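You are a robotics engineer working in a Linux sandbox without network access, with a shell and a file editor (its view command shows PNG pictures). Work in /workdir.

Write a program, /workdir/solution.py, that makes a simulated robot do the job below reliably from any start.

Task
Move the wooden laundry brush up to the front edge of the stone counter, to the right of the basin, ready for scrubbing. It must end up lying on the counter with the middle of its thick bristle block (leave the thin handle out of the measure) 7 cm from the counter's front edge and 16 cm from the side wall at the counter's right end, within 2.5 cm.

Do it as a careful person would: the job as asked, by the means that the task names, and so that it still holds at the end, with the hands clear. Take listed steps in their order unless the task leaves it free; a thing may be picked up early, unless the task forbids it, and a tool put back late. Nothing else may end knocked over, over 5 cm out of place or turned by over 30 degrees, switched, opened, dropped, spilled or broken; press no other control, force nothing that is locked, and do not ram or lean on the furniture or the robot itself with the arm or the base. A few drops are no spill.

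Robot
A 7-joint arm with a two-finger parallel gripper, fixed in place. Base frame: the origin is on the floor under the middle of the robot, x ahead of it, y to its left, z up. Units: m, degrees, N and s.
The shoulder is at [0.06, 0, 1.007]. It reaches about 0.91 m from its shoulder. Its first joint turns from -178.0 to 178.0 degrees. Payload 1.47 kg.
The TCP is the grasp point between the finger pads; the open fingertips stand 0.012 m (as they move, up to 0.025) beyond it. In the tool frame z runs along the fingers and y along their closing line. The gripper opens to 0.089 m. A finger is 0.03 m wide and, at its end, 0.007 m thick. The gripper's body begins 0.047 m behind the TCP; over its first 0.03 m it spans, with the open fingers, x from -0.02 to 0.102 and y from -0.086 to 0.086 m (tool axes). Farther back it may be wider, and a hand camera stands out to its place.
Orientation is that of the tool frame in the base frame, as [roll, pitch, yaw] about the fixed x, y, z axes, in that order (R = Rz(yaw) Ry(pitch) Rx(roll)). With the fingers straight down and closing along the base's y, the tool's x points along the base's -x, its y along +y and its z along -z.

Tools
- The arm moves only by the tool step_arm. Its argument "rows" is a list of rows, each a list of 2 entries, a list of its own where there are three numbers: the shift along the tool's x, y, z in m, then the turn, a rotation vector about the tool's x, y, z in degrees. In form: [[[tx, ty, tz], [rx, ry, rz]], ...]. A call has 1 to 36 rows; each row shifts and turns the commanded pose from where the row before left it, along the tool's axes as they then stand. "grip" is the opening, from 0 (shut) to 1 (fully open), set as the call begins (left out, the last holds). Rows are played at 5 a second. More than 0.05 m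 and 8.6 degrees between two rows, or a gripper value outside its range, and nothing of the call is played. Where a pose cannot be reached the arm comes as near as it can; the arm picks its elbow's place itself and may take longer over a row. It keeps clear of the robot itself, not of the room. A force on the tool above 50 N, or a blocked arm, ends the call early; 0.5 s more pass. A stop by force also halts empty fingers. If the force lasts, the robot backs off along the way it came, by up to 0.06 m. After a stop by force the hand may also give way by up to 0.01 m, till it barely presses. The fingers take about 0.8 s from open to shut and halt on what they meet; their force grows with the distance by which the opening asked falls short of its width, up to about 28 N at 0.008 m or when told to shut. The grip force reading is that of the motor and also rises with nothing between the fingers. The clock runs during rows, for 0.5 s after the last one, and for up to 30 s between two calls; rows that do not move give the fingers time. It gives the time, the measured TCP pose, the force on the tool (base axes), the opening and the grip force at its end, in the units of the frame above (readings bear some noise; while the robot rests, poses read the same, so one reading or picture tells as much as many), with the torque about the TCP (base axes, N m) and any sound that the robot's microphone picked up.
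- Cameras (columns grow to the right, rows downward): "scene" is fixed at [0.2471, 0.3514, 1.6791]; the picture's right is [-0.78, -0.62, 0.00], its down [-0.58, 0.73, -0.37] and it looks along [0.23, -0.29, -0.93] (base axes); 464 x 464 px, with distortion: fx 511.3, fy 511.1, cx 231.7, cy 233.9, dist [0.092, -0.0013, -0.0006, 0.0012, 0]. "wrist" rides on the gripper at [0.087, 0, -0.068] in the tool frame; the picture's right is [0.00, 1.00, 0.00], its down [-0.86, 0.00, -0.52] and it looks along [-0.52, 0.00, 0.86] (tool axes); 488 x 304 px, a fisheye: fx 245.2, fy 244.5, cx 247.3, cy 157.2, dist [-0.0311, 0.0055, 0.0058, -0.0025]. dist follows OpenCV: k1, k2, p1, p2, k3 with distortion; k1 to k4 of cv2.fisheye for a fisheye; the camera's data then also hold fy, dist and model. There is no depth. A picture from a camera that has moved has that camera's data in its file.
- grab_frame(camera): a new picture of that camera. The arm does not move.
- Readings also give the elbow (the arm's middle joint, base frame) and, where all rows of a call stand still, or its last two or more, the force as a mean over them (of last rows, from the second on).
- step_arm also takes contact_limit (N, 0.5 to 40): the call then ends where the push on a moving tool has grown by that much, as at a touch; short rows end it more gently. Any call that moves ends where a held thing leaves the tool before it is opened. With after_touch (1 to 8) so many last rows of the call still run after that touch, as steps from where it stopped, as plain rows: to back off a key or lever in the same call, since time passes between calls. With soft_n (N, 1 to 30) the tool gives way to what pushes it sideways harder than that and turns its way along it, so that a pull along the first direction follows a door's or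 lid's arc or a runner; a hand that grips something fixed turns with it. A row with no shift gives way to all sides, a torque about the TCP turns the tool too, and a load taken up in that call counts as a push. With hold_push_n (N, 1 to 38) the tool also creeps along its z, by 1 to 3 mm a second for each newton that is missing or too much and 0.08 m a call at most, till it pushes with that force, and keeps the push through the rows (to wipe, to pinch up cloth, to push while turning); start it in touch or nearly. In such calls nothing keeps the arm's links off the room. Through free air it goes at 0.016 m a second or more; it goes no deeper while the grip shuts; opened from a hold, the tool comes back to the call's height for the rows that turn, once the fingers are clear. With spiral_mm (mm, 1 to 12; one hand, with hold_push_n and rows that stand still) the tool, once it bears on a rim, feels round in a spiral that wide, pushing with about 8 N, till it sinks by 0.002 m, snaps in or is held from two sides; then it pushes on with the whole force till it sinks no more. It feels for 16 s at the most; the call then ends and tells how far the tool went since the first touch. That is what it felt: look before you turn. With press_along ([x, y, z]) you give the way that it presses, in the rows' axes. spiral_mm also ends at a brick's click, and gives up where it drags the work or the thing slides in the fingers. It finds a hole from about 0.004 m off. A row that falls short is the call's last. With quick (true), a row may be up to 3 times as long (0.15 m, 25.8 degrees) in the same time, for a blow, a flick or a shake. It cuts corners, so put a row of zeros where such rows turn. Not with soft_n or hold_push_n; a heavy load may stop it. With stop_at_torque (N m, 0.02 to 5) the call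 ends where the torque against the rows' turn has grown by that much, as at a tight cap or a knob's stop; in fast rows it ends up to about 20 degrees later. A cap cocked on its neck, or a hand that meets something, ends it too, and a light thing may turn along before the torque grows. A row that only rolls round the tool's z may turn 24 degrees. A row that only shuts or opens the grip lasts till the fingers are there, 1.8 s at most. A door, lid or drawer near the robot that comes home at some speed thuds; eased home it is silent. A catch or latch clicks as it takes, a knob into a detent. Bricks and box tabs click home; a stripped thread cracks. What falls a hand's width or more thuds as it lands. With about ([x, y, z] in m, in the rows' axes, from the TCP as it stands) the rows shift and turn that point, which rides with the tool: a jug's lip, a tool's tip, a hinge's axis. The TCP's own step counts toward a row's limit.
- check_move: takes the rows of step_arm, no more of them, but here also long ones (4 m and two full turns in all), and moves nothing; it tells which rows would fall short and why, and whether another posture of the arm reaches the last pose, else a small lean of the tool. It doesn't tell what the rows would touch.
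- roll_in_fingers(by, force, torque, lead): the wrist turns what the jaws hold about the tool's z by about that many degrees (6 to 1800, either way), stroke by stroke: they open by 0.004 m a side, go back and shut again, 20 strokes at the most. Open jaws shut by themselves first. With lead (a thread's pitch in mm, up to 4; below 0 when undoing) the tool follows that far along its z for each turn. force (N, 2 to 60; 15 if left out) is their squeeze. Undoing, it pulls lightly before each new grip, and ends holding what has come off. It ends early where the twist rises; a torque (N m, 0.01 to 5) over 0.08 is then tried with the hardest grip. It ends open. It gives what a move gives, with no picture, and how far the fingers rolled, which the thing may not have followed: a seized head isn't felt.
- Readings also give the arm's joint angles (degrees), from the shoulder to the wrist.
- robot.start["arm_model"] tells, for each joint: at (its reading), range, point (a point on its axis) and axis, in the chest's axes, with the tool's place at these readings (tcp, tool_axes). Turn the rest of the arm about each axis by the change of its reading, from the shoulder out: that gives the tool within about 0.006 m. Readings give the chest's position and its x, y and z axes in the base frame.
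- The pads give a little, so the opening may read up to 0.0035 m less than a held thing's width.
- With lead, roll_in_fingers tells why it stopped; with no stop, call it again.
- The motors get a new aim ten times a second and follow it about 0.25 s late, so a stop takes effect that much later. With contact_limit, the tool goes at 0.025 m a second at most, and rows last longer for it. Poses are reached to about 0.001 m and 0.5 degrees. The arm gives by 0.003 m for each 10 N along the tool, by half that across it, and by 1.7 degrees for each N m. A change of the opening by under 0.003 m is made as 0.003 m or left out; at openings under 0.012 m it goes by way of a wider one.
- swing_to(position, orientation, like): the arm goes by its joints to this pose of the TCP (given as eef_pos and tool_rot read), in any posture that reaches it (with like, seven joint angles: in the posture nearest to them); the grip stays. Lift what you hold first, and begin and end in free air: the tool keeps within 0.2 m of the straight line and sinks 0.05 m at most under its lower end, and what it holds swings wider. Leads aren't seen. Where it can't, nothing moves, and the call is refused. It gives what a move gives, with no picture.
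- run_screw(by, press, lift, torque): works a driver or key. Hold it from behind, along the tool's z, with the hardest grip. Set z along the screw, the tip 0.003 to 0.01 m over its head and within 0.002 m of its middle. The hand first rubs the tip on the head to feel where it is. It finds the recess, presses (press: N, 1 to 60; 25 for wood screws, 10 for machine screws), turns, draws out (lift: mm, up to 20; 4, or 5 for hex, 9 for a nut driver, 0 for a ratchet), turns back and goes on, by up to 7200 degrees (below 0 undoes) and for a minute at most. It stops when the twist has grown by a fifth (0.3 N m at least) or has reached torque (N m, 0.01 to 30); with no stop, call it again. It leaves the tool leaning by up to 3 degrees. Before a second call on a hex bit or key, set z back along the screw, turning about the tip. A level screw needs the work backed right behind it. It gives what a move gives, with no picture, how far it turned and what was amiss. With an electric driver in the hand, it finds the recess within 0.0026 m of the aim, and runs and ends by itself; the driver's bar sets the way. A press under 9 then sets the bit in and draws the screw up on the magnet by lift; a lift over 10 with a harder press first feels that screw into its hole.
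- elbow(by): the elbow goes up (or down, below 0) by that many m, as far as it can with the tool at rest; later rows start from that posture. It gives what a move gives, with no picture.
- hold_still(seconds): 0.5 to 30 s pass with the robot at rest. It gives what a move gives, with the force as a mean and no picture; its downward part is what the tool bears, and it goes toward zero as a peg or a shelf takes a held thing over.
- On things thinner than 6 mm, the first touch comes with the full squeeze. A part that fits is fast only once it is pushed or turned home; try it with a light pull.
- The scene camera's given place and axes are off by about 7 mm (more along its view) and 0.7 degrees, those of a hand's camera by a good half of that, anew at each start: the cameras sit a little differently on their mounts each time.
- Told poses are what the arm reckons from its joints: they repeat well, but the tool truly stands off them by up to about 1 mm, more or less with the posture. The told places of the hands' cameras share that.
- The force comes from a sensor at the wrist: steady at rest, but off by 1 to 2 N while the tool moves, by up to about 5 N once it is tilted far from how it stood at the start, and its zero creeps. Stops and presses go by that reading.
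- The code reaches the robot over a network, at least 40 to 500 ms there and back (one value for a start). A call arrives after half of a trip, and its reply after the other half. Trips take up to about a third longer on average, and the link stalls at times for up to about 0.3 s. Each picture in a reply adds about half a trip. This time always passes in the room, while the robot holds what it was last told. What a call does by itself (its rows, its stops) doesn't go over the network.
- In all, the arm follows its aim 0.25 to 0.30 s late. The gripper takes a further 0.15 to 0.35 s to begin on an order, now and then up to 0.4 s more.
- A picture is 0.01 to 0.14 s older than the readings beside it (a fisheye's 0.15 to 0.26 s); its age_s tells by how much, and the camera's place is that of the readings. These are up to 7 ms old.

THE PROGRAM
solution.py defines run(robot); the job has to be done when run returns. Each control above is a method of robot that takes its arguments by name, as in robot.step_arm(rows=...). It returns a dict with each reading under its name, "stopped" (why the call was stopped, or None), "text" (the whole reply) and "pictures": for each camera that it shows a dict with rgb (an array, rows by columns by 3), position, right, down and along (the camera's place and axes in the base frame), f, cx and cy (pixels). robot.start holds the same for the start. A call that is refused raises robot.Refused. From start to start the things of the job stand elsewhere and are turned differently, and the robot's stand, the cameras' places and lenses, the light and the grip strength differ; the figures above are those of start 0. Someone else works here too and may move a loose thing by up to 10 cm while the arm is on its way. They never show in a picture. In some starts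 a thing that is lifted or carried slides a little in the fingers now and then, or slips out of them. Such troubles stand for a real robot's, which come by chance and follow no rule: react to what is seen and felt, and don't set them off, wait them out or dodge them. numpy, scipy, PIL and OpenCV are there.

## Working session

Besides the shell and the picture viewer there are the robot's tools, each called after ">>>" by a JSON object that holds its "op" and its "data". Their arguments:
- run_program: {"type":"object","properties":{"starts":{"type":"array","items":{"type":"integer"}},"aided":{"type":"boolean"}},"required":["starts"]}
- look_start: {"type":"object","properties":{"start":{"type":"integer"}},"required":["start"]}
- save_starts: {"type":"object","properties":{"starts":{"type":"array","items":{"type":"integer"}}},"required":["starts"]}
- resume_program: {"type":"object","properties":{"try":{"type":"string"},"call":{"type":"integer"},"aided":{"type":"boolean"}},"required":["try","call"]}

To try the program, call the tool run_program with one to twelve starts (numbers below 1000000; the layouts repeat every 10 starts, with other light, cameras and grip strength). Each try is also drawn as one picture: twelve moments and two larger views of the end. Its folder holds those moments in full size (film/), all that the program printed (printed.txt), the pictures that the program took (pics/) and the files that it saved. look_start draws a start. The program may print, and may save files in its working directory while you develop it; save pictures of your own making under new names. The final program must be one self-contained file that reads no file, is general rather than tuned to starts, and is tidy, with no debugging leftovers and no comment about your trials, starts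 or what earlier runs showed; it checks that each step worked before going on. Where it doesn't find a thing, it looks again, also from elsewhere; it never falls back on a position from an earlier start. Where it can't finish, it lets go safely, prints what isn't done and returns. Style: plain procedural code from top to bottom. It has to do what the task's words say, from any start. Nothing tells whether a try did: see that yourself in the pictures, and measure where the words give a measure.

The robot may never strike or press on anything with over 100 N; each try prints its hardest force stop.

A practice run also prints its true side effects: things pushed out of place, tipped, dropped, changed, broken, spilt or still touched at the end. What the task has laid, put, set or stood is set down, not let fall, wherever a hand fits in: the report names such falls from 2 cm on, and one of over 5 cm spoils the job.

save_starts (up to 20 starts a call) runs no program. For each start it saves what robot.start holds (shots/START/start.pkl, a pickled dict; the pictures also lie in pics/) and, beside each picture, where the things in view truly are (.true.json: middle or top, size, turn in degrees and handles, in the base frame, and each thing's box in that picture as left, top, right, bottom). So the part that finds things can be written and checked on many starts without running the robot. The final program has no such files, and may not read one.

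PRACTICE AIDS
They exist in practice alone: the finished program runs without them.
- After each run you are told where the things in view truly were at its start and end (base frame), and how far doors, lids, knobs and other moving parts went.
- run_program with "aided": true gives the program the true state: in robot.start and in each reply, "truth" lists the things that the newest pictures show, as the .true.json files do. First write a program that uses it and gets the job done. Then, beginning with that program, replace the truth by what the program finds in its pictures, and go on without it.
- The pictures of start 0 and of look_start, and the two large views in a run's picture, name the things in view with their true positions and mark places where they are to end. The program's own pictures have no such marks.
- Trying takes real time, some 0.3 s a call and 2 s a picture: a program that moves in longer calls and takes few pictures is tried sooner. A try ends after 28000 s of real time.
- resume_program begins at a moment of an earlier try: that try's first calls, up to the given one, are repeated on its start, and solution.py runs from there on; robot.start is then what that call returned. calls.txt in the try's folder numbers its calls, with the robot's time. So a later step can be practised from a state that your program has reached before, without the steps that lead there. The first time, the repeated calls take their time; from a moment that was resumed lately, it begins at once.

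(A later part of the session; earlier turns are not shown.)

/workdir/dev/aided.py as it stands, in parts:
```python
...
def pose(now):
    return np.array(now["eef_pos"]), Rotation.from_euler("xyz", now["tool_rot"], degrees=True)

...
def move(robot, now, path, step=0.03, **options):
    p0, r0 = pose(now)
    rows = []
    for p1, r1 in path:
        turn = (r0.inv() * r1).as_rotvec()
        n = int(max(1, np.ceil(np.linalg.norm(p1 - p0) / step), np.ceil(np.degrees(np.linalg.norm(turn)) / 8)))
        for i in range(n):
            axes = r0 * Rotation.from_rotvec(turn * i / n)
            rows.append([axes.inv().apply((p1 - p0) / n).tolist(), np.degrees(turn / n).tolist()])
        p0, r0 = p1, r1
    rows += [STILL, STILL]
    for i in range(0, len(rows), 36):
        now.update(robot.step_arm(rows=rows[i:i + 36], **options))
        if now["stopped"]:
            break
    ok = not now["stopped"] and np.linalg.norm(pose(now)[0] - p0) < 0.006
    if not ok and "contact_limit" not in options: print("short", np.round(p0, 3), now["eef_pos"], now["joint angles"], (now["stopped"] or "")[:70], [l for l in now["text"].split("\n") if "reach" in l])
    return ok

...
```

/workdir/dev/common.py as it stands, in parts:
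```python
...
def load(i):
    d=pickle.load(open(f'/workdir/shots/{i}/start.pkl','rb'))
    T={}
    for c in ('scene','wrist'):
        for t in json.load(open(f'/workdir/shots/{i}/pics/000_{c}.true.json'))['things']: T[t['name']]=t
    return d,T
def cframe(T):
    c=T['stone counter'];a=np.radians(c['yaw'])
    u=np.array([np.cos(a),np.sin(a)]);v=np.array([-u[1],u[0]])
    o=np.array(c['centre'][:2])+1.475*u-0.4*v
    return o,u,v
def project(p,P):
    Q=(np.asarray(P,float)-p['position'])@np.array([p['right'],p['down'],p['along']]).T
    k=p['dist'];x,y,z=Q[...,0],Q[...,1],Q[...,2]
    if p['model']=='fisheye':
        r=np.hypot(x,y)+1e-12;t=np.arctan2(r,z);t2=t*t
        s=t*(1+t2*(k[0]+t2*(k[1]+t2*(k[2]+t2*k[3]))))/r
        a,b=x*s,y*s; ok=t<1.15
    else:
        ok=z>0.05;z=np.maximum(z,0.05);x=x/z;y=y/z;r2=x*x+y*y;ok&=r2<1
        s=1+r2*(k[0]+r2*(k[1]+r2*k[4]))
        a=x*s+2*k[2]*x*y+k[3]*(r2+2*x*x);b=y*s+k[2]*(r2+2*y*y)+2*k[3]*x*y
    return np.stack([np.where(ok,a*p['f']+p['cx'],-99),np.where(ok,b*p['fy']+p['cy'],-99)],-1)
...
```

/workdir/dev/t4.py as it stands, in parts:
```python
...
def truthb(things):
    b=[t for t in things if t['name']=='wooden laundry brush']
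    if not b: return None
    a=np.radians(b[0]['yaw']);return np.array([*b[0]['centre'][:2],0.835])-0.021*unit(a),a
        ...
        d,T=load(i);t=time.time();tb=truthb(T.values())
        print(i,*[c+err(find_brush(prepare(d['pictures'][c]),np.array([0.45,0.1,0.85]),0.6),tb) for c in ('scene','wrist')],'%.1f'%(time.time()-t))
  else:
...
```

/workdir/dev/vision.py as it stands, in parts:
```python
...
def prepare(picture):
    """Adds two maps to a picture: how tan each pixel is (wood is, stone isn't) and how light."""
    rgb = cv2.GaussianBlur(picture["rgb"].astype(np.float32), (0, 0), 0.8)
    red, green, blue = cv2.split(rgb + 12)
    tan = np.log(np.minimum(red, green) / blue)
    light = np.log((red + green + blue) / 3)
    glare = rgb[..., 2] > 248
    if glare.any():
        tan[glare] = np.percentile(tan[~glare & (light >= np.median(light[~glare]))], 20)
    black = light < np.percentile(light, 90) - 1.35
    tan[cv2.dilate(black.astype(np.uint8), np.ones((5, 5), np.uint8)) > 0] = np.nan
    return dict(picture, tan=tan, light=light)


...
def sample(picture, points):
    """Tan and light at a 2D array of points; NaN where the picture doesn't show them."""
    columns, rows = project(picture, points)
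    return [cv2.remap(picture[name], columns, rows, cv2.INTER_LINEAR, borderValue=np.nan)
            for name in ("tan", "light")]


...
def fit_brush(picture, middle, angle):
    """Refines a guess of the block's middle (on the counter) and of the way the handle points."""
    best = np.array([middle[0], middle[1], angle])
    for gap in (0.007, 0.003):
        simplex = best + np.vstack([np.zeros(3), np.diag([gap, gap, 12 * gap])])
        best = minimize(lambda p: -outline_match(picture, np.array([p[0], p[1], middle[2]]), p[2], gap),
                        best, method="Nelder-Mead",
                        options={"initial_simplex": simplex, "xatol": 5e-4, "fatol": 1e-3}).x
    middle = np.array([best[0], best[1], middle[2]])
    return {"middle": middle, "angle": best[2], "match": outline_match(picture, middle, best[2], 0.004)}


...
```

```bash
cd /workdir; for s in 11 25 31 10 27; do echo == $s; cat runs/009_start$s/printed.txt | cut -c1-260; done; python3 -c "
import sys;sys.path.insert(0,'dev')
from common import *
d,T=load(0);print(d['arm_model']['range'])"
```

```text
== 11
elbow [-77. -52.  30. 120.  24. 106.  96.] 0.191 0.262
elbow [-45. -38.  18. 120.  11.  97. 116.] 0.083 0.282
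elbow [-30. -35.  10. 120.   6.  93. 125.] 0.042 0.296
short [0.41  0.257 1.08 ] [0.3496, -0.0766, 1.1224] [-30.3, -36.9, 10.7, 123.9, 5.2, 89.2, 125.5] stopped in row 3: the force on the tool passed its limit at 50 N (the  []
short [ 0.35  -0.077  1.122] [0.3367, -0.0877, 1.1176] [-9.4, -38.8, -7.6, 126.4, -0.5, 88.4, 42.0] stopped in row 14: the force on the tool passed its limit at 66 N (the []
short [0.41  0.257 1.1  ] [0.3947, 0.2335, 1.0972] [-107.6, -94.3, 25.9, 98.2, 79.5, 154.0, 175.5]  ["out of reach, approached as far as the arm can: row 20 (row 20: the arm would meet the robot's body; short by 0.009 m and 4.0 degrees)"]
elbow [-108.  -94.   26.   98.   80.  154.  176.] 0.162 0.408
short [0.452 0.212 0.945] [0.3868, 0.111, 1.0306] [-113.3, -107.9, 28.3, 121.5, 69.8, 148.7, 169.3] stopped in row 4: the arm was blocked; the commanded pose is now the m ['out of reach, approached as far as the arm can: row 3 (row 3: joint 2, 7 at its end (1 
lean 6.323610948052978 at -0.18399788371221076 0.3320066711810185
short [0.585 0.28  0.94 ] [0.3998, 0.1216, 1.026] [-113.4, -108.4, 28.9, 120.4, 73.8, 149.0, 172.4] stopped in row 3: the arm was blocked; the commanded pose is now the m ["out of reach, approached as far as the arm can: row 2 (row 2: the arm would meet the ro
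short [0.591 0.286 0.878] [0.4154, 0.1349, 1.0141] [-120.0, -113.2, 23.9, 119.5, 82.5, 155.5, 175.2]  ["out of reach, approached as far as the arm can: row 1 (row 1: the arm would meet the robot's body; short by 0.006 m and 0.0 degrees)"]
short [0.424 0.085 0.878] [0.4157, 0.124, 0.9889] [-116.4, -115.7, 29.1, 123.3, 82.7, 152.0, 175.2]  ['out of reach, approached as far as the arm can: row 2 (row 2: joint 2, 7 at its end (1 is at the shoulder); short by 0.01 m and 0.0 degrees)']
END -0.18399788371221076 0.3320066711810185
== 25
elbow [-53. -35.  16. 134.   9.  80. 121.] 0.058 0.31
elbow [-53. -31.  16. 131.   8.  79. 121.] 0.052 0.33
elbow [-54. -27.  17. 128.   8.  78. 122.] 0.046 0.35
short [0.384 0.182 1.048] [0.3828, -0.1229, 1.05] [-47.8, -29.1, 19.8, 129.0, 12.6, 78.2, 120.9] stopped in row 7: the force on the tool passed its limit at 55 N (the  []
short [ 0.383 -0.123  1.05 ] [0.3656, -0.1428, 1.0482] [-43.5, -30.9, 11.6, 132.1, 11.7, 76.4, 95.9] stopped in row 6: the force on the tool passed its limit at 65 N (the  []
short [0.384 0.182 1.1  ] [0.3709, 0.1564, 1.0939] [-93.1, -86.8, 36.9, 111.3, 59.3, 135.6, 175.9] stopped in row 13: the arm was blocked; the commanded pose is now the  ["out of reach, approached as far as the arm can: row 12 (row 12: the arm would meet the r
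elbow [-93. -87.  37. 111.  59. 136. 176.] 0.236 0.348
short [0.403 0.05  1.055] [0.3713, 0.1529, 1.0942] [-93.8, -87.0, 36.6, 111.5, 59.4, 135.9, 175.2] stopped in row 2: the arm was blocked (upper arm on something outside) []
short [0.488 0.177 0.945] [0.3738, 0.1553, 1.0925] [-94.2, -87.6, 36.5, 111.7, 60.4, 136.1, 175.1] stopped in row 2: the arm was blocked; the commanded pose is now the m []
lean 0.0 at -0.18965473796170312 0.2485680710010057
short [0.565 0.197 0.939] [0.3778, 0.1558, 1.0912] [-94.8, -87.8, 36.7, 111.3, 61.1, 136.2, 175.3] stopped in row 2: the arm was blocked (upper arm on something outside) []
short [0.565 0.197 0.876] [0.3846, 0.1568, 1.0857] [-95.8, -88.5, 37.2, 111.3, 62.8, 136.4, 175.4] stopped in row 3: the arm was blocked; the commanded pose is now the m []
short [0.46  0.05  0.878] [0.3854, 0.1552, 1.0833] [-95.8, -88.6, 37.5, 111.7, 62.9, 136.2, 175.3] stopped in row 2: the arm was blocked; the commanded pose is now the m []
END -0.18965473796170312 0.2485680710010057
== 31
elbow [-78. -55.  32. 134.  26.  96.  97.] 0.194 0.264
elbow [-78. -50.  34. 131.  26.  93. 100.] 0.179 0.285
elbow [-42. -36.  14. 130.   8.  84. 121.] 0.057 0.304
short [ 0.359 -0.124  1.071] [0.3531, -0.1218, 1.0689] [-42.8, -34.8, 14.7, 130.8, 8.8, 81.0, 121.5]  []
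short [0.41  0.257 1.069] [0.3523, -0.1184, 1.0707] [-42.6, -34.1, 14.2, 129.8, 9.6, 82.8, 121.4] stopped in row 4: the force on the tool passed its limit at 53 N (the  []
short [ 0.352 -0.118  1.071] [0.3407, -0.1379, 1.0695] [-37.5, -33.7, 6.0, 130.6, 7.4, 82.2, 94.9] stopped in row 6: the force on the tool passed its limit at 63 N (the  []
short [0.41  0.257 1.1  ] [0.3915, 0.2229, 1.092] [-109.1, -96.4, 24.3, 101.0, 78.9, 155.2, 175.4]  ['out of reach, approached as far as the arm can: row 13 (row 13: joint 7 at its end (1 is at the shoulder); short by 0.01 m and 2.0 degrees)']
elbow [-109.  -96.   24.  101.   79.  155.  175.] 0.161 0.399
short [0.452 0.212 0.945] [0.3797, 0.1049, 1.0387] [-114.7, -106.7, 27.3, 120.8, 67.1, 149.7, 165.8] stopped in row 3: the arm was blocked; the commanded pose is now the m ['out of reach, approached as far as the arm can: row 3 (row 3: joint 2, 7 at its end (1
lean 6.323610948052978 at -0.18399788371221076 0.3320066711810185
short [0.585 0.28  0.94 ] [0.3894, 0.1131, 1.0345] [-114.6, -107.2, 27.7, 120.3, 70.5, 150.0, 168.7] stopped in row 2: the arm was blocked; the commanded pose is now the m []
short [0.591 0.286 0.878] [0.4169, 0.1356, 1.0141] [-119.7, -112.5, 24.8, 118.9, 82.7, 155.6, 175.5]  ["out of reach, approached as far as the arm can: row 1 (row 1: the arm would meet the robot's body; short by 0.006 m and 0.0 degrees)"]
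short [0.424 0.085 0.878] [0.4176, 0.1258, 0.9891] [-117.1, -115.8, 28.7, 123.1, 83.7, 152.8, 175.6]  ['out of reach, approached as far as the arm can: row 2 (row 2: joint 2, 7 at its end (1 is at the shoulder); short by 0.01 m and 0.0 degrees)']
END -0.18399788371221076 0.3320066711810185
== 10
elbow [-43. -42.  15. 122.  10.  98. 116.] 0.083 0.263
elbow [-29. -36.   8. 121.   5.  95. 124.] 0.036 0.283
elbow [  26.  -15.   10.  111.    3.   84. -107.] 0.015 0.4
lean 0.0 at -0.21228215495967281 0.2542249252504982
lean 2.626722409223689 at -0.2082020206437648 0.31329503682729265
END -0.15886107677623876 0.0697811331858822
== 27
elbow [-43. -35.  21. 122.  12.  92. 116.] 0.086 0.306
elbow [-26. -29.  11. 119.   6.  90. 124.] 0.037 0.326
elbow [  38.  -23.   -3.  118.   -1.   86. -103.] -0.006 0.355
lean 0.0 at -0.2391522126447614 0.24998228456337887
END -0.1595681835574252 0.07048823996706863
[[-175.0, 175.0], [-116.0, 118.0], [-175.0, 175.0], [-3.0, 181.0], [-175.0, 175.0], [-95.0, 178.0], [-175.0, 175.0]]
```

```bash
cd /workdir; python3 - <<'E'
import sys;sys.path.insert(0,'dev')
from common import *
# where the brush went when it was moved, and the things at the back
for fn in sorted(glob.glob('runs/*/log.pkl')):
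    L=pickle.load(open(fn,'rb'))
    try: T={t['name']:t for t in L[0][1]['truth']};o,u,v=cframe(T)
    except Exception as e: continue
    a=T['stone counter']['yaw'];out=[]
    for n,r in L:
        if n in('lifted','carried','end'): break
        for t in r.get('truth',[]):
            if t['name']=='wooden laundry brush':
                c=np.array(t['centre'][:2])-o;s='(%.3f %.3f %.0f)'%(c@u,c@v,t['yaw']-a)
                if not out or out[-1][1]!=s: out.append((n,s))
    if len(out)>1: print(fn[5:-8],out)
for i in range(10):
    TT={}
    for j in range(i,60,10): TT.update(load(j)[1])
    o,u,v=cframe(TT)
    print(i,[(t['name'][:9],round((np.array(t['centre'][:2])-o)@u,3),round((np.array(t['centre'][:2])-o)@v,3),t['size'][0],round(t['foot_top_z'][1]-.835,3)) for t in TT.values() if 'size' in t and 'foot_top_z' in t and abs(t['foot_top_z'][0]-.835)<.01 and -.45<(np.array(t['centre'][:2])-o)@u])
E
```

```text
006_start2 [('start', '(-0.129 0.249 10)'), ('low', '(-0.105 0.296 11)')]
008_start27 [('start', '(-0.218 0.254 10)'), ('low', '(-0.168 0.312 12)')]
009_start10 [('start', '(-0.192 0.258 10)'), ('low', '(-0.187 0.316 7)')]
0 [('wooden la', np.float64(-0.192), np.float64(0.258), 0.16, 0.034), ('pink face', np.float64(-0.331), np.float64(0.416), 0.05, 0.107), ('toothbrus', np.float64(-0.245), np.float64(0.463), 0.19, 0.183), ('dry shamp', np.float64(-0.138), np.float64(0.469), 0.052, 0.25), ('tooth gla', np.float64(-0.349), np.float64(0.472), 0.066, 0.095)]
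1 [('wooden la', np.float64(-0.163), np.float64(0.336), 0.16, 0.034), ('pink face', np.float64(-0.318), np.float64(0.416), 0.05, 0.107), ('toothbrus', np.float64(-0.233), np.float64(0.463), 0.19, 0.183), ('tooth gla', np.float64(-0.254), np.float64(0.469), 0.066, 0.095), ('dry shamp', np.float64(-0.125), np.float64(0.469), 0.052, 0.25)]
2 [('wooden la', np.float64(-0.129), np.float64(0.249), 0.16, 0.034), ('pink face', np.float64(-0.328), np.float64(0.416), 0.05, 0.107), ('tooth gla', np.float64(-0.264), np.float64(0.468), 0.066, 0.095), ('toothbrus', np.float64(-0.244), np.float64(0.463), 0.19, 0.183), ('dry shamp', np.float64(-0.135), np.float64(0.469), 0.052, 0.25)]
3 [('wooden la', np.float64(-0.151), np.float64(0.256), 0.16, 0.034), ('pink face', np.float64(-0.262), np.float64(0.416), 0.05, 0.107), ('toothbrus', np.float64(-0.177), np.float64(0.463), 0.19, 0.183), ('tooth gla', np.float64(-0.281), np.float64(0.473), 0.066, 0.095), ('dry shamp', np.float64(-0.07), np.float64(0.469), 0.052, 0.25), ('dosing ca', np.float64(-0.4), np.float64(0.458), 0.056, 0.057)]
4 [('wooden la', np.float64(-0.116), np.float64(0.3), 0.16, 0.034), ('pink face', np.float64(-0.269), np.float64(0.416), 0.05, 0.107)]
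5 [('wooden la', np.float64(-0.169), np.float64(0.252), 0.16, 0.034), ('dosing ca', np.float64(-0.403), np.float64(0.457), 0.056, 0.057), ('pink face', np.float64(-0.265), np.float64(0.415), 0.05, 0.107), ('tooth gla', np.float64(-0.202), np.float64(0.468), 0.066, 0.095), ('toothbrus', np.float64(-0.181), np.float64(0.462), 0.19, 0.183), ('dry shamp', np.float64(-0.074), np.float64(0.468), 0.052, 0.25)]
6 [('wooden la', np.float64(-0.158), np.float64(0.331), 0.16, 0.034), ('pink face', np.float64(-0.266), np.float64(0.415), 0.05, 0.107), ('toothbrus', np.float64(-0.181), np.float64(0.462), 0.19, 0.183), ('dry shamp', np.float64(-0.073), np.float64(0.468), 0.052, 0.25), ('tooth gla', np.float64(-0.285), np.float64(0.472), 0.066, 0.095), ('dosing ca', np.float64(-0.404), np.float64(0.457), 0.056, 0.057)]
7 [('wooden la', np.float64(-0.218), np.float64(0.254), 0.16, 0.034), ('pink face', np.float64(-0.248), np.float64(0.415), 0.05, 0.107), ('toothbrus', np.float64(-0.163), np.float64(0.462), 0.19, 0.183), ('tooth gla', np.float64(-0.184), np.float64(0.468), 0.066, 0.095), ('dosing ca', np.float64(-0.386), np.float64(0.457), 0.056, 0.057), ('dry shamp', np.float64(-0.055), np.float64(0.468), 0.052, 0.25)]
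8 [('wooden la', np.float64(-0.109), np.float64(0.326), 0.16, 0.034), ('pink face', np.float64(-0.322), np.float64(0.415), 0.05, 0.107), ('tooth gla', np.float64(-0.258), np.float64(0.468), 0.066, 0.095), ('toothbrus', np.float64(-0.237), np.float64(0.462), 0.19, 0.183), ('dry shamp', np.float64(-0.129), np.float64(0.468), 0.052, 0.25)]
9 [('wooden la', np.float64(-0.209), np.float64(0.299), 0.16, 0.034), ('pink face', np.float64(-0.279), np.float64(0.415), 0.05, 0.107), ('dosing ca', np.float64(-0.417), np.float64(0.457), 0.056, 0.057), ('toothbrus', np.float64(-0.194), np.float64(0.462), 0.19, 0.183), ('tooth gla', np.float64(-0.215), np.float64(0.468), 0.066, 0.095), ('dry shamp', np.float64(-0.086), np.float64(0.468), 0.052, 0.25)]
```

```bash
cd /workdir; cat > dev/full.py <<'E'
"""Moves the laundry brush to its place near the counter's front edge, right of the basin.

Lengths are in metres and angles in radians. The counter is described by the corner where its
front edge meets the side wall, and by the direction of that edge toward the wall. The brush is
described by the point of the counter under its block's middle, and by the way its handle points.
"""
import cv2
import numpy as np
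from scipy.optimize import minimize
from scipy.spatial.transform import Rotation

FROM_WALL, FROM_EDGE = 0.16, 0.07
CLOSE_ENOUGH = 0.012
ATTEMPTS = 8

BLOCK_LENGTH, BLOCK_WIDTH = 0.118, 0.034
HANDLE_LENGTH, HANDLE_WIDTH = 0.042, 0.018
WOOD_LOW, WOOD_HIGH = 0.017, 0.030
USUAL_HEIGHT, USUAL_UPSTAND = 0.85, 0.05
CLEAR_OF_SHELF = 0.30

UP = np.array([0.0, 0.0, 1.0])
SHOULDER = np.array([0.06, 0.0, 0.0])
STILL = [[0, 0, 0], [0, 0, 0]]
OPEN, AJAR, SHUT = 1.0, 0.73, 0.0
FINGERTIP, WRIST_HEIGHT = 0.020, 0.29
GRIP_HEIGHT, CARRY_HEIGHT = 0.029, 0.012


# ---------------------------------------------------------------- geometry

def unit(angle):
    return np.array([np.cos(angle), np.sin(angle), 0.0])


def wrap(angle):
    return (angle + np.pi) % (2 * np.pi) - np.pi


def polar(point):
    """Reach and bearing of a point from the shoulder."""
    x, y = (point - SHOULDER)[:2]
    return np.hypot(x, y), np.arctan2(y, x)


def spot(counter, from_wall, from_edge, height=0.0):
    angle = counter["angle"]
    return counter["corner"] - from_wall * unit(angle) + from_edge * unit(angle + np.pi / 2) + height * UP


def distances(counter, point):
    """How far a point is from the side wall and from the front edge."""
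    offset, angle = point - counter["corner"], counter["angle"]
    return np.array([-offset @ unit(angle), offset @ unit(angle + np.pi / 2)])


def hand(heading, pitch=0.0, roll=0.0):
    """Fingers down and closing across the heading; the hand camera looks along the heading."""
    return Rotation.from_euler("xyz", [roll, pitch, heading]) * Rotation.from_euler("y", np.pi)


def pose(now):
    return np.array(now["eef_pos"]), Rotation.from_euler("xyz", now["tool_rot"], degrees=True)


def stance(now):
    """Reach, bearing and height of the hand, and the last joint's angle with the elbow on top."""
    position, rotation = pose(now)
    reach, bearing = polar(position)
    x, y, _ = rotation.apply([1, 0, 0])
    joint = np.radians(now["joint angles"][6])
    return np.array([reach, bearing, position[2], joint + wrap(bearing - np.arctan2(y, x) - joint)])


# ---------------------------------------------------------------- pictures

def prepare(picture):
    """Adds two maps to a picture: how tan each pixel is (wood is, stone isn't) and how light."""
    rgb = cv2.GaussianBlur(picture["rgb"].astype(np.float32), (0, 0), 0.8)
    red, green, blue = cv2.split(rgb + 12)
    tan = np.log(np.minimum(red, green) / blue)
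    light = np.log((red + green + blue) / 3)
    glare = rgb[..., 2] > 248
    if glare.any():
        tan[glare] = np.percentile(tan[~glare & (light >= np.median(light[~glare]))], 20)
    fingers = light < np.percentile(light, 90) - 1.35
    tan[cv2.dilate(fingers.astype(np.uint8), np.ones((5, 5), np.uint8)) > 0] = np.nan
    return dict(picture, tan=tan, light=light)


def look(robot, camera="wrist"):
    return prepare(robot.grab_frame(camera=camera)["pictures"][camera])


def project(picture, points):
    """Pixel columns and rows of points in the base frame; negative for those out of sight."""
    axes = np.array([picture["right"], picture["down"], picture["along"]])
    x, y, z = np.moveaxis((points - picture["position"]) @ axes.T, -1, 0)
    k = picture["dist"]
    side = np.hypot(x, y) + 1e-9
    angle = np.arctan2(side, z)
    if picture["model"] == "fisheye":
        scale = angle * np.polyval([k[3], k[2], k[1], k[0], 1], angle ** 2) / side
        x, y, seen = x * scale, y * scale, angle < 1.1
    else:
        x, y, seen = x / np.maximum(z, 0.01), y / np.maximum(z, 0.01), angle < 0.8
        r2 = x * x + y * y
        scale = np.polyval([k[4], k[1], k[0], 1], r2)
        x, y = (x * scale + 2 * k[2] * x * y + k[3] * (r2 + 2 * x * x),
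                y * scale + 2 * k[3] * x * y + k[2] * (r2 + 2 * y * y))
    return (np.where(seen, picture["f"] * x + picture["cx"], -9).astype(np.float32),
            np.where(seen, picture["fy"] * y + picture["cy"], -9).astype(np.float32))


def sample(picture, points):
    """Tan and light at a 2D array of points; NaN where the picture doesn't show them."""
    columns, rows = project(picture, points)
    return [cv2.remap(picture[name], columns, rows, cv2.INTER_LINEAR, borderValue=np.nan)
            for name in ("tan", "light")]


def grid(origin, angle, along, across):
    """Level points round origin: columns step along the given direction, rows across it."""
    return origin + along[None, :, None] * unit(angle) + across[:, None, None] * unit(angle + np.pi / 2)


# ---------------------------------------------------------------- finding the brush

def patch_means(values, size, offset):
    """For each cell, the mean over a patch of that size and offset (in cells); NaN if mostly unseen."""
    shift = np.float32([[1, 0, -offset[0]], [0, 1, -offset[1]]])
    seen = np.isfinite(values)
    total, share = (cv2.warpAffine(cv2.blur(layer.astype(np.float32), size), shift, values.shape[::-1])
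                    for layer in (np.where(seen, values, 0), seen))
    return np.where(share > 0.3, total / np.maximum(share, 0.3), np.nan)


def tan_bars(picture, around, span):
    """Place and direction of the few things within span that look most like a tan bar."""
    steps = np.arange(-span, span, 0.005)
    found = []
    for angle in np.radians(np.arange(0, 180, 7.5)):
        points = grid(around, angle, steps, steps)
        tan = sample(picture, points + WOOD_HIGH * UP)[0]
        contrasts = []
        for along in (-7, 0, 7):
            inside, left, right = (patch_means(tan, (7, 3), (along, across)) for across in (0, 7, -7))
            contrasts.append(inside - np.fmax(left, right))
        score = np.tanh(np.nan_to_num(contrasts, nan=0.02) / 0.1).mean(axis=0)
        peaks = (score == cv2.dilate(score, np.ones((15, 15), np.uint8))) & (score > 0.25)
        found += [(value, point, angle) for value, point in zip(score[peaks], points[peaks])]
    bars = []
    for _, point, angle in sorted(found, key=lambda item: -item[0]):
        if len(bars) < 6 and all(np.linalg.norm(point - other) > 0.04 for other, _ in bars):
            bars.append((point, angle))
    return bars


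def brush_outline():
    """Points on the brush's outline seen from above, each with its outward direction."""
    end, tip = BLOCK_LENGTH / 2, BLOCK_LENGTH / 2 + HANDLE_LENGTH
    marks = [(-end, y, -1, 0) for y in np.linspace(-0.01, 0.01, 10)]
    marks += [(tip, y, 1, 0) for y in np.linspace(-0.004, 0.004, 4)]
    for side in (-1, 1):
        marks += [(x, side * BLOCK_WIDTH / 2, 0, side) for x in np.linspace(-0.05, 0.05, 14)]
        marks += [(x, side * HANDLE_WIDTH / 2, 0, side) for x in np.linspace(end + 0.012, tip - 0.006, 7)]
        marks += [(end, side * y, 1, 0) for y in (0.013, 0.014)]
    return np.array(marks)


OUTLINE = brush_outline()


def outline_steps(picture, middle, angle, gap):
    """How much tanner the picture is just inside the brush's outline than just outside it."""
    axes = np.array([unit(angle), unit(angle + np.pi / 2)])
    points, outward = middle + OUTLINE[:, :2] @ axes, OUTLINE[:, 2:] @ axes
    facing = ((picture["position"] - points) * outward).sum(axis=1) > 0
    points[:, 2] += np.where(facing, WOOD_LOW, WOOD_HIGH)
    inner, outer = sample(picture, np.array([points - gap * outward, points + gap * outward]))[0]
    return (inner - outer)[np.isfinite(inner - outer)]


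def outline_match(picture, middle, angle, gap):
    steps = outline_steps(picture, middle, angle, gap)
    return np.tanh(steps / 0.1).sum() / max(len(steps), 0.6 * len(OUTLINE))


def fit_brush(picture, middle, angle):
    """Refines a guess of the brush's place. The match goes up to 1; it is 0 for bright yellow things."""
    def misfit(x, gap):
        return ((x[2] - middle[2]) / 0.06) ** 2 - outline_match(picture, x[:3], x[3], gap)

    best = np.append(middle, angle)
    for gap in (0.007, 0.003):
        simplex = best + np.vstack([np.zeros(4), np.diag([gap, gap, gap, 12 * gap])])
        best = minimize(misfit, best, args=(gap,), method="Nelder-Mead",
                        options={"initial_simplex": simplex, "xatol": 5e-4, "fatol": 1e-3}).x
    steps = outline_steps(picture, best[:3], best[3], 0.007)
    wooden = len(steps) > 0 and np.median(steps) < 0.36
    return {"middle": np.append(best[:2], middle[2]), "angle": best[3], "z": best[2],
            "match": outline_match(picture, best[:3], best[3], 0.004) if wooden else 0.0}


def find_brush(picture, around, span, least=0.72):
    """The brush within span of a point on the counter, or None if nothing matches well enough."""
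    fits = []
    for point, angle in tan_bars(picture, around, span):
        for way in (angle, angle + np.pi):
            guesses = [(point + x * unit(way) + y * unit(way + np.pi / 2), way + turn)
                       for x in np.arange(-0.048, 0.03, 0.008) for y in (-0.005, 0, 0.005) for turn in (-0.1, 0, 0.1)]
            fits.append(fit_brush(picture, *max(guesses, key=lambda guess: outline_match(picture, *guess, 0.007))))
    global ALL; ALL = sorted(fits, key=lambda fit: -fit["match"])
    return max((fit for fit in fits if fit["match"] >= least), key=lambda fit: fit["match"], default=None)
E
cat > dev/t6.py <<'E'
import sys,time;sys.path.insert(0,'dev')
from common import load,cframe,pickle,glob
import full as F
from full import *
from t4 import truthb
def err(f,t):
    if f is None: return '(None)'
    e=(f['middle']-t[0])*1000
    other=[g['match'] for g in F.ALL if np.linalg.norm((g['middle']-t[0])[:2])>0.08]
    rev=[g['match'] for g in F.ALL if np.linalg.norm((g['middle']-t[0])[:2])<0.08 and abs(wrap(g['angle']-t[1]))>1.5]
    return "(%.0f %.0f z%.0f %.0fd m%.2f o%.2f r%.2f)"%(e@unit(t[1]),e@unit(t[1]+np.pi/2),(f['z']-.835)*1000,np.degrees(wrap(f['angle']-t[1])),f['match'],max(other,default=0),max(rev,default=0))
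if sys.argv[1]=='shots':
    for i in range(int(sys.argv[2]),int(sys.argv[3])):
        d,T=load(i);t=time.time();tb=truthb(T.values())
        print(i,*[c[0]+err(find_brush(prepare(d['pictures'][c]),np.array([0.45,0.1,0.85]),0.6,0),tb) for c in ('scene','wrist')],'%.1f'%(time.time()-t))
else:
    for k,fn in enumerate(sys.argv[1:]):
        D=dict(pickle.load(open(fn+'/log.pkl','rb')));T={t['name']:t for t in D['start']['truth']}
        o,u,v=cframe(T);mid=np.r_[o-0.2*u+0.24*v,0.835]
        dz=[0.012,-0.012][k%2]
        print(fn[5:],dz,*[n+err(find_brush(prepare(D[n]['pictures']['wrist']),mid+UP*(dz if n in('A','C','low') else 0.012 if n=='carried' else 0),0.36,0),truthb(D[n]['truth'])) for n in ('A','C','low','around','carried','end') if n in D])
E
(python3 dev/t6.py runs/008_start{12,18,27,38,49} runs/009_start{10,14,23,27,30} runs/006_start{2,6,7} > dev/o1.txt &  python3 dev/t6.py shots 0 60 > dev/o2.txt; wait); cat dev/o1.txt; cat dev/o2.txt
```

```text
008_start12 0.012 A(-4 -1 z5 -0d m0.86 o0.43 r0.61) C(-10 -1 z5 -1d m0.87 o0.40 r0.60) low(0 2 z-0 -1d m0.94 o0.52 r0.65) around(3 2 z-2 -1d m0.80 o0.44 r0.59) carried(1 0 z13 -6d m0.56 o0.39 r0.45) end(1 1 z-4 -1d m0.93 o0.44 r0.62)
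008_start18 -0.012 A(2 -10 z-15 -0d m0.87 o0.46 r0.65) C(6 -11 z-11 -3d m0.73 o0.29 r0.56) low(7 -5 z-18 -1d m0.94 o0.31 r0.66) around(6 -5 z-14 1d m0.92 o0.30 r0.58) carried(-39 -5 z11 -1d m0.59 o0.36 r0.41) end(4 -7 z-15 -1d m0.92 o0.40 r0.63)
008_start27 0.012 A(-12 -7 z7 0d m0.78 o0.61 r0.51) C(-20 -8 z10 1d m0.66 o0.40 r0.50) low(5 2 z-8 -0d m0.93 o0.54 r0.49) around(8 3 z-8 -0d m0.91 o0.46 r0.58) carried(-33 2 z14 -0d m0.52 o0.39 r0.42) end(5 1 z-9 -0d m0.92 o0.40 r0.61)
008_start38 -0.012 A(3 1 z-10 0d m0.88 o0.26 r0.68) C(1 8 z-12 6d m0.74 o0.26 r0.54) low(2 -0 z-7 -0d m0.93 o0.24 r0.69) around(1 -1 z-3 -0d m0.91 o0.33 r0.69) carried(-33 -2 z13 1d m0.59 o0.43 r0.45) end(-1 -1 z-6 0d m0.92 o0.41 r0.63)
008_start49 0.012 A(-6 -8 z5 0d m0.87 o0.63 r0.57) C(-2 -4 z0 -1d m0.87 o0.34 r0.54) low(-15 -6 z12 -0d m0.80 o0.48 r0.56) around(1 -6 z1 -1d m0.89 o0.35 r0.69) carried(-1 -5 z17 4d m0.62 o0.43 r0.47) end(-1 -6 z-1 -1d m0.93 o0.45 r0.61)
009_start10 -0.012 A(5 5 z-8 0d m0.88 o0.54 r0.59) C(25 7 z-14 0d m0.77 o0.29 r0.69) low(15 -0 z-12 0d m0.80 o0.38 r0.45) around(1 -0 z0 -0d m0.86 o0.21 r0.63) carried(1 1 z13 7d m0.50 o0.40 r0.49) end(-1 -0 z-1 0d m0.92 o0.39 r0.62)
009_start14 0.012 A(-6 -5 z10 0d m0.87 o0.60 r0.62) C(-9 -5 z13 1d m0.75 o0.31 r0.60) low(-2 -3 z8 0d m0.94 o0.34 r0.64) around(-1 -2 z3 -1d m0.90 o0.31 r0.62) carried(0 -2 z5 0d m0.66 o0.41 r0.56) end(-1 -2 z4 -0d m0.93 o0.44 r0.62)
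009_start23 -0.012 A(8 -3 z-12 0d m0.89 o0.51 r0.61) C(9 -3 z-6 -1d m0.85 o0.25 r0.66) low(8 -3 z-10 -0d m0.94 o0.62 r0.66) around(7 -2 z-6 -1d m0.91 o0.48 r0.52) carried(48 -1 z2 176d m0.48 o0.40 r0.48) end(5 -2 z-8 -0d m0.94 o0.47 r0.62)
009_start27 0.012 A(-9 -7 z7 1d m0.80 o0.58 r0.55) C(-6 -2 z1 -0d m0.72 o0.31 r0.57) low(5 2 z-6 -0d m0.94 o0.59 r0.45) around(7 2 z-8 -0d m0.87 o0.43 r0.52) carried(-35 2 z12 3d m0.47 o0.41 r0.38) end(6 1 z-8 0d m0.91 o0.32 r0.59)
009_start30 -0.012 A(8 -3 z-10 1d m0.89 o0.51 r0.67) C(26 -2 z-14 0d m0.78 o0.28 r0.68) low(5 -6 z-6 0d m0.94 o0.48 r0.64) around(3 -6 z-2 3d m0.85 o0.45 r0.58) carried(-2 -3 z17 5d m0.54 o0.43 r0.37) end(4 -6 z-3 -0d m0.93 o0.39 r0.62)
006_start2 0.012 low(-1 4 z5 -0d m0.93 o0.22 r0.65) around(2 4 z1 -0d m0.83 o0.31 r0.63) carried(-49 1 z10 6d m0.42 o0.41 r0.34) end(1 4 z2 0d m0.94 o0.42 r0.66)
006_start6 -0.012 low(5 4 z-6 0d m0.93 o0.43 r0.63) around(2 4 z-3 -1d m0.84 o0.35 r0.63) carried(4 4 z13 2d m0.51 o0.39 r0.34) end(1 4 z-4 0d m0.92 o0.36 r0.65)
006_start7 0.012 low(-28 -0 z16 -0d m0.76 o0.56 r0.53) around(1 0 z-2 -1d m0.89 o0.59 r0.64) carried(1 1 z15 1d m0.51 o0.42 r0.44) end(2 -0 z-5 0d m0.88 o0.47 r0.67)
0 s(-4 -0 z10 0d m0.90 o0.48 r0.61) w(-2 -16 z12 -0d m0.69 o0.45 r0.47) 1.1
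1 s(-5 -17 z10 1d m0.89 o0.35 r0.60) w(-2 -10 z3 1d m0.79 o0.61 r0.46) 1.1
2 s(-2 5 z14 0d m0.91 o0.56 r0.63) w(-268 276 z18 57d m0.78 o0.78 r0.00) 1.0
3 s(11 -6 z11 -1d m0.92 o0.44 r0.62) w(-6 -3 z7 1d m0.83 o0.61 r0.50) 1.2
4 s(-0 -0 z12 -1d m0.88 o0.58 r0.61) w(-237 182 z14 86d m0.77 o0.77 r0.50) 1.1
5 s(-6 -6 z10 0d m0.89 o0.62 r0.60) w(-263 22 z9 150d m0.54 o0.54 r0.00) 1.0
6 s(-6 -8 z14 -1d m0.91 o0.44 r0.69) w(-1 0 z1 0d m0.85 o0.69 r0.54) 1.0
7 s(-1 1 z17 0d m0.92 o0.44 r0.57) w(-1 -4 z3 -0d m0.87 o0.60 r0.49) 1.1
8 s(-25 -27 z9 1d m0.82 o0.60 r0.57) w(-5 4 z13 -0d m0.65 o0.57 r0.46) 1.0
9 s(-7 -1 z14 -0d m0.93 o0.51 r0.60) w(1 -5 z4 1d m0.78 o0.68 r0.46) 1.1
10 s(-1 13 z10 0d m0.89 o0.40 r0.59) w(-216 247 z14 -86d m0.66 o0.66 r0.38) 1.0
11 s(-8 10 z14 0d m0.90 o0.55 r0.59) w(-241 170 z14 93d m0.93 o0.93 r0.00) 1.1
12 s(4 5 z10 0d m0.91 o0.48 r0.62) w(-6 -554 z9 -103d m0.56 o0.56 r0.33) 1.1
13 s(-17 25 z10 0d m0.85 o0.43 r0.56) w(-174 205 z15 92d m0.95 o0.95 r0.38) 1.1
14 s(-4 5 z13 0d m0.91 o0.51 r0.61) w(-239 190 z20 110d m0.74 o0.74 r0.24) 1.3
15 s(-19 1 z10 -0d m0.90 o0.48 r0.62) w(-14 -5 z13 -1d m0.85 o0.55 r0.57) 1.1
16 s(15 4 z13 -1d m0.89 o0.40 r0.61) w(-5 2 z4 -1d m0.77 o0.43 r0.48) 1.1
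17 s(17 -12 z12 -0d m0.92 o0.47 r0.62) w(-18 -4 z7 1d m0.79 o0.62 r0.57) 1.2
18 s(3 -14 z8 -1d m0.83 o0.49 r0.53) w(3 -39 z8 -1d m0.54 o0.47 r0.48) 1.2
19 s(11 7 z15 -0d m0.92 o0.58 r0.74) w(-9 -6 z7 0d m0.81 o0.53 r0.52) 1.1
20 s(4 11 z13 -0d m0.91 o0.43 r0.61) w(-211 251 z17 66d m0.72 o0.72 r0.52) 1.0
21 s(-9 -16 z10 -0d m0.83 o0.50 r0.50) w(-15 -10 z11 1d m0.73 o0.49 r0.48) 1.0
22 s(12 -24 z10 0d m0.91 o0.61 r0.63) w(-12 -14 z9 2d m0.74 o0.60 r0.44) 1.0
23 s(-1 -11 z8 -0d m0.90 o0.60 r0.57) w(-181 225 z18 -86d m0.70 o0.70 r0.00) 1.1
24 s(-14 -6 z10 -1d m0.91 o0.59 r0.63) w(3 -8 z8 1d m0.70 o0.63 r0.46) 1.1
25 s(6 4 z12 0d m0.91 o0.52 r0.58) w(-5 -15 z14 0d m0.53 o0.42 r0.38) 1.1
26 s(-12 -2 z12 -0d m0.89 o0.65 r0.62) w(-21 -6 z10 2d m0.76 o0.60 r0.56) 1.1
27 s(-1 4 z13 0d m0.94 o0.65 r0.63) w(-102 213 z15 -85d m0.74 o0.74 r0.49) 1.1
28 s(12 4 z10 0d m0.91 o0.46 r0.62) w(-2 -15 z11 1d m0.66 o0.45 r0.46) 1.1
29 s(-3 -21 z13 -0d m0.91 o0.66 r0.68) w(-10 -9 z6 0d m0.82 o0.56 r0.53) 1.1
30 s(-9 9 z13 -0d m0.91 o0.49 r0.62) w(5 -8 z4 -0d m0.66 o0.41 r0.48) 1.1
31 s(5 4 z13 1d m0.91 o0.70 r0.59) w(9 -38 z18 2d m0.50 o0.41 r0.38) 1.1
32 s(2 -2 z10 0d m0.91 o0.29 r0.64) w(-5 -11 z6 2d m0.76 o0.66 r0.48) 1.1
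33 s(-5 8 z11 -0d m0.89 o0.67 r0.57) w(-183 211 z19 102d m0.84 o0.84 r0.40) 1.2
34 s(-8 1 z11 1d m0.92 o0.60 r0.63) w(-234 164 z17 94d m0.88 o0.88 r0.00) 1.1
35 s(2 6 z13 -0d m0.93 o0.72 r0.67) w(-5 1 z2 -0d m0.87 o0.53 r0.51) 1.1
36 s(-5 -10 z10 1d m0.86 o0.50 r0.56) w(-10 -7 z12 1d m0.86 o0.48 r0.65) 1.1
37 s(-2 -6 z13 -1d m0.94 o0.54 r0.63) w(-4 -8 z8 1d m0.71 o0.60 r0.46) 1.1
38 s(4 -6 z11 -0d m0.86 o0.60 r0.57) w(-2 -16 z10 -0d m0.58 o0.44 r0.45) 1.1
39 s(9 2 z13 1d m0.94 o0.49 r0.69) w(-4 -3 z3 1d m0.88 o0.50 r0.58) 1.1
40 s(-276 69 z17 -37d m0.40 o0.40 r0.27) w(1 -0 z2 -0d m0.91 o0.69 r0.61) 1.0
41 s(6 -14 z12 1d m0.87 o0.51 r0.57) w(-247 172 z17 59d m0.78 o0.78 r0.52) 1.1
42 s(0 -13 z11 -0d m0.92 o0.59 r0.62) w(-267 246 z16 -87d m0.70 o0.70 r0.00) 1.0
43 s(-2 -1 z9 0d m0.90 o0.55 r0.60) w(-198 241 z14 62d m0.62 o0.62 r0.49) 1.1
44 s(5 4 z10 0d m0.89 o0.52 r0.62) w(-234 211 z14 -124d m0.75 o0.75 r0.50) 1.0
45 s(-20 -1 z12 -0d m0.89 o0.51 r0.60) w(-292 -206 z14 173d m0.58 o0.58 r0.00) 1.0
46 s(4 -2 z13 -0d m0.92 o0.62 r0.63) w(-0 2 z2 0d m0.79 o0.56 r0.48) 1.0
47 s(-11 -13 z13 0d m0.92 o0.48 r0.64) w(-1 -2 z2 0d m0.89 o0.55 r0.52) 1.2
48 s(-5 -7 z10 -1d m0.88 o0.64 r0.57) w(-37 1 z12 -0d m0.76 o0.54 r0.55) 1.1
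49 s(5 5 z14 -0d m0.96 o0.62 r0.69) w(3 -8 z7 0d m0.83 o0.61 r0.53) 1.2
50 s(-3 -4 z14 0d m0.91 o0.42 r0.64) w(-2 -2 z2 -0d m0.85 o0.71 r0.56) 1.1
51 s(-3 5 z14 0d m0.88 o0.47 r0.59) w(-233 151 z15 99d m0.93 o0.93 r0.50) 1.2
52 s(4 9 z12 1d m0.92 o0.53 r0.62) w(-286 246 z15 106d m0.73 o0.73 r0.48) 1.1
53 s(-1 4 z12 0d m0.90 o0.55 r0.55) w(-192 217 z14 91d m0.94 o0.94 r0.00) 1.1
54 s(6 -6 z12 -1d m0.93 o0.49 r0.63) w(-236 184 z14 109d m0.77 o0.77 r0.00) 1.2
55 s(2 15 z12 -0d m0.92 o0.46 r0.58) w(-2 6 z2 1d m0.83 o0.48 r0.49) 1.1
56 s(4 -3 z11 -1d m0.90 o0.55 r0.68) w(3 -1 z3 0d m0.88 o0.45 r0.55) 1.1
57 s(-12 -5 z11 -0d m0.91 o0.47 r0.68) w(-16 -2 z13 -0d m0.82 o0.54 r0.61) 1.1
58 s(3 1 z11 -0d m0.90 o0.49 r0.61) w(-22 -0 z7 -0d m0.82 o0.56 r0.57) 1.1
59 s(-16 9 z12 -0d m0.91 o0.55 r0.61) w(-487 -151 z16 -25d m0.86 o0.86 r0.46) 1.1
```

```bash
cd /workdir; python3 - <<'E'
s=open('dev/full.py').read()
a=s.index('def outline_steps')
s=s[:a]+'''def outline_match(picture, middle, angle, gap):
    """How surely the picture is tanner just inside the brush's outline than just outside, up to 1."""
    axes = np.array([unit(angle), unit(angle + np.pi / 2)])
    points, outward = middle + OUTLINE[:, :2] @ axes, OUTLINE[:, 2:] @ axes
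    facing = ((picture["position"] - points) * outward).sum(axis=1) > 0
    points[:, 2] += np.where(facing, WOOD_LOW, WOOD_HIGH)
    inner, outer = sample(picture, np.array([points - gap * outward, points + gap * outward]))[0]
    steps = np.tanh((inner - outer) / 0.1)
    return np.nansum(steps) / max(np.isfinite(steps).sum(), 0.6 * len(steps))


def is_wooden(picture, middle, angle):
    """Tells wood from bright yellow things, which stand out from the stone much more."""
    top, ground = (sample(picture, grid(middle + WOOD_HIGH * UP, angle, np.linspace(-0.05, 0.05, 20), across))[0]
                   for across in (np.linspace(-0.008, 0.008, 5), np.array([-0.06, -0.04, 0.04, 0.06])))
    top, ground = top[np.isfinite(top)], ground[np.isfinite(ground)]
    return min(len(top), len(ground)) > 10 and np.median(top) - np.median(ground) < 0.35


def fit_brush(picture, point, angle):
    """Fits the brush's outline to a tan bar, with some play in the height of the counter under it."""
    sight = picture["position"] - point
    axes = np.array([unit(angle), unit(angle + np.pi / 2), sight / sight[2]])

    def misfit(x, gap):
        return (x[2] / 0.08) ** 2 - outline_match(picture, point + x[:3] @ axes, angle + x[3], gap)

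    guesses = product(np.arange(-0.048, 0.03, 0.008), (-0.005, 0, 0.005), (-0.014, 0, 0.014), (-0.1, 0, 0.1))
    best = min(map(np.array, guesses), key=lambda x: misfit(x, 0.005))
    for gap in (0.006, 0.003):
        simplex = best + np.vstack([np.zeros(4), np.diag([gap, gap, gap, 12 * gap])])
        best = minimize(misfit, best, args=(gap,), method="Nelder-Mead",
                        options={"initial_simplex": simplex, "xatol": 5e-4, "fatol": 1e-3}).x
    middle, angle = point + best[:3] @ axes, angle + best[3]
    match = outline_match(picture, middle, angle, 0.004) if is_wooden(picture, middle, angle) else 0.0
    return {"middle": np.append(middle[:2], point[2]), "angle": angle, "match": match, "z": middle[2]}


def find_brush(picture, around, span, least=0.72):
    """The brush within span of a point on the counter, or None if nothing matches well enough."""
    fits = [fit_brush(picture, point, angle + turn)
            for point, angle in tan_bars(picture, around, span) for turn in (0, np.pi)]
    global ALL; ALL = sorted(fits, key=lambda fit: -fit["match"])
    return max((fit for fit in fits if fit["match"] >= least), key=lambda fit: fit["match"], default=None)
'''
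s=s.replace("import cv2\n","from itertools import product\n\nimport cv2\n")
open('dev/full.py','w').write(s)
E
sed -i "s/'around','carried','end'/'around','end'/" dev/t6.py
(python3 dev/t6.py runs/008_start{12,18,27,38,49} runs/009_start{10,14,23,27,30} runs/006_start{2,6,7} > dev/o1.txt &  python3 dev/t6.py shots 0 60 > dev/o2.txt; wait); cat dev/o1.txt; python3 - <<'E'
import re
for l in open('/workdir/dev/o2.txt'):
    m=re.findall(r'm([\d.]+) o([\d.]+) r([\d.]+)',l)
    if float(m[0][0])<0.82 or max(float(x[1]) for x in m)>0.66: print(l,end='')
E
```

```text
008_start12 0.012 A(-2 -1 z3 -0d m0.87 o0.43 r0.62) C(-9 -0 z5 -1d m0.87 o0.32 r0.61) low(0 2 z-1 -1d m0.94 o0.47 r0.66) around(3 2 z-2 -1d m0.80 o0.48 r0.62) end(1 1 z-4 -1d m0.93 o0.40 r0.59)
008_start18 -0.012 A(4 -9 z-18 -1d m0.88 o0.46 r0.64) C(-10 -17 z-4 -0d m0.81 o0.30 r0.55) low(7 -5 z-19 -0d m0.94 o0.31 r0.67) around(6 -5 z-14 1d m0.92 o0.30 r0.61) end(5 -7 z-16 -1d m0.93 o0.41 r0.60)
008_start27 0.012 A(2 -2 z-5 0d m0.85 o0.61 r0.55) C(8 2 z-9 -0d m0.94 o0.39 r0.49) low(6 2 z-9 -0d m0.94 o0.51 r0.59) around(8 2 z-9 -0d m0.90 o0.50 r0.65) end(6 1 z-9 -0d m0.92 o0.41 r0.62)
008_start38 -0.012 A(3 1 z-10 0d m0.88 o0.29 r0.67) C(-1 6 z-10 5d m0.73 o0.29 r0.52) low(1 -0 z-7 -0d m0.93 o0.22 r0.70) around(-0 -1 z-3 -1d m0.91 o0.38 r0.69) end(-1 -1 z-6 0d m0.92 o0.40 r0.63)
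008_start49 0.012 A(-4 -8 z3 -0d m0.87 o0.63 r0.57) C(-2 -4 z-0 -1d m0.87 o0.34 r0.55) low(-1 -7 z1 -0d m0.94 o0.49 r0.65) around(1 -7 z2 -2d m0.86 o0.44 r0.66) end(-0 -7 z-1 -1d m0.93 o0.45 r0.63)
009_start10 -0.012 A(4 4 z-7 1d m0.89 o0.42 r0.59) C(24 7 z-14 0d m0.77 o0.26 r0.69) low(1 -1 z-1 0d m0.93 o0.29 r0.62) around(1 -1 z2 -0d m0.87 o0.21 r0.55) end(11 -0 z-0 1d m0.67 o0.41 r0.62)
009_start14 0.012 A(-5 -4 z9 0d m0.87 o0.43 r0.62) C(-9 -4 z14 1d m0.75 o0.31 r0.61) low(-2 -2 z8 -0d m0.94 o0.43 r0.59) around(1 -2 z5 -1d m0.89 o0.28 r0.54) end(-1 -2 z5 -0d m0.93 o0.47 r0.62)
009_start23 -0.012 A(8 -3 z-13 0d m0.89 o0.52 r0.61) C(1 -4 z-2 -0d m0.86 o0.25 r0.67) low(8 -3 z-10 -0d m0.94 o0.64 r0.66) around(7 -2 z-7 -1d m0.91 o0.48 r0.63) end(5 -2 z-8 -0d m0.94 o0.48 r0.62)
009_start27 0.012 A(2 -3 z-3 0d m0.85 o0.57 r0.57) C(8 1 z-8 -0d m0.94 o0.32 r0.57) low(6 2 z-8 -0d m0.94 o0.60 r0.61) around(7 1 z-8 1d m0.84 o0.38 r0.57) end(6 1 z-9 0d m0.91 o0.41 r0.55)
009_start30 -0.012 A(7 -4 z-9 1d m0.89 o0.42 r0.67) C(29 0 z-19 -0d m0.78 o0.28 r0.70) low(4 -5 z-6 -0d m0.94 o0.50 r0.64) around(3 -6 z-1 3d m0.85 o0.45 r0.58) end(4 -6 z-4 -0d m0.93 o0.49 r0.59)
006_start2 0.012 low(-0 4 z5 -0d m0.93 o0.20 r0.66) around(1 4 z-0 -0d m0.86 o0.30 r0.59) end(1 4 z2 0d m0.94 o0.48 r0.67)
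006_start6 -0.012 low(4 4 z-5 0d m0.93 o0.43 r0.62) around(3 5 z-3 1d m0.84 o0.34 r0.63) end(1 4 z-5 0d m0.92 o0.49 r0.65)
006_start7 0.012 low(1 -0 z-2 -0d m0.94 o0.57 r0.65) around(1 0 z-2 -1d m0.89 o0.48 r0.63) end(2 -0 z-6 0d m0.87 o0.52 r0.67)
20 s(4 11 z12 -0d m0.91 o0.43 r0.61) w(-199 276 z21 -115d m0.70 o0.70 r0.54) 1.4
27 s(-1 4 z10 0d m0.94 o0.69 r0.63) w(8 -30 z18 2d m0.66 o0.49 r0.50) 1.4
31 s(5 4 z14 1d m0.91 o0.72 r0.59) w(9 -37 z18 3d m0.50 o0.41 r0.38) 1.5
33 s(-5 8 z8 -0d m0.89 o0.67 r0.57) w(3 -35 z20 3d m0.55 o0.41 r0.42) 1.5
34 s(-8 0 z8 0d m0.92 o0.70 r0.63) w(-292 -105 z16 144d m0.44 o0.44 r0.00) 1.5
35 s(2 6 z12 -0d m0.94 o0.72 r0.67) w(-3 1 z-1 -0d m0.88 o0.54 r0.57) 1.6
40 s(-278 70 z15 -37d m0.40 o0.40 r0.25) w(2 0 z0 0d m0.92 o0.49 r0.62) 1.5
```

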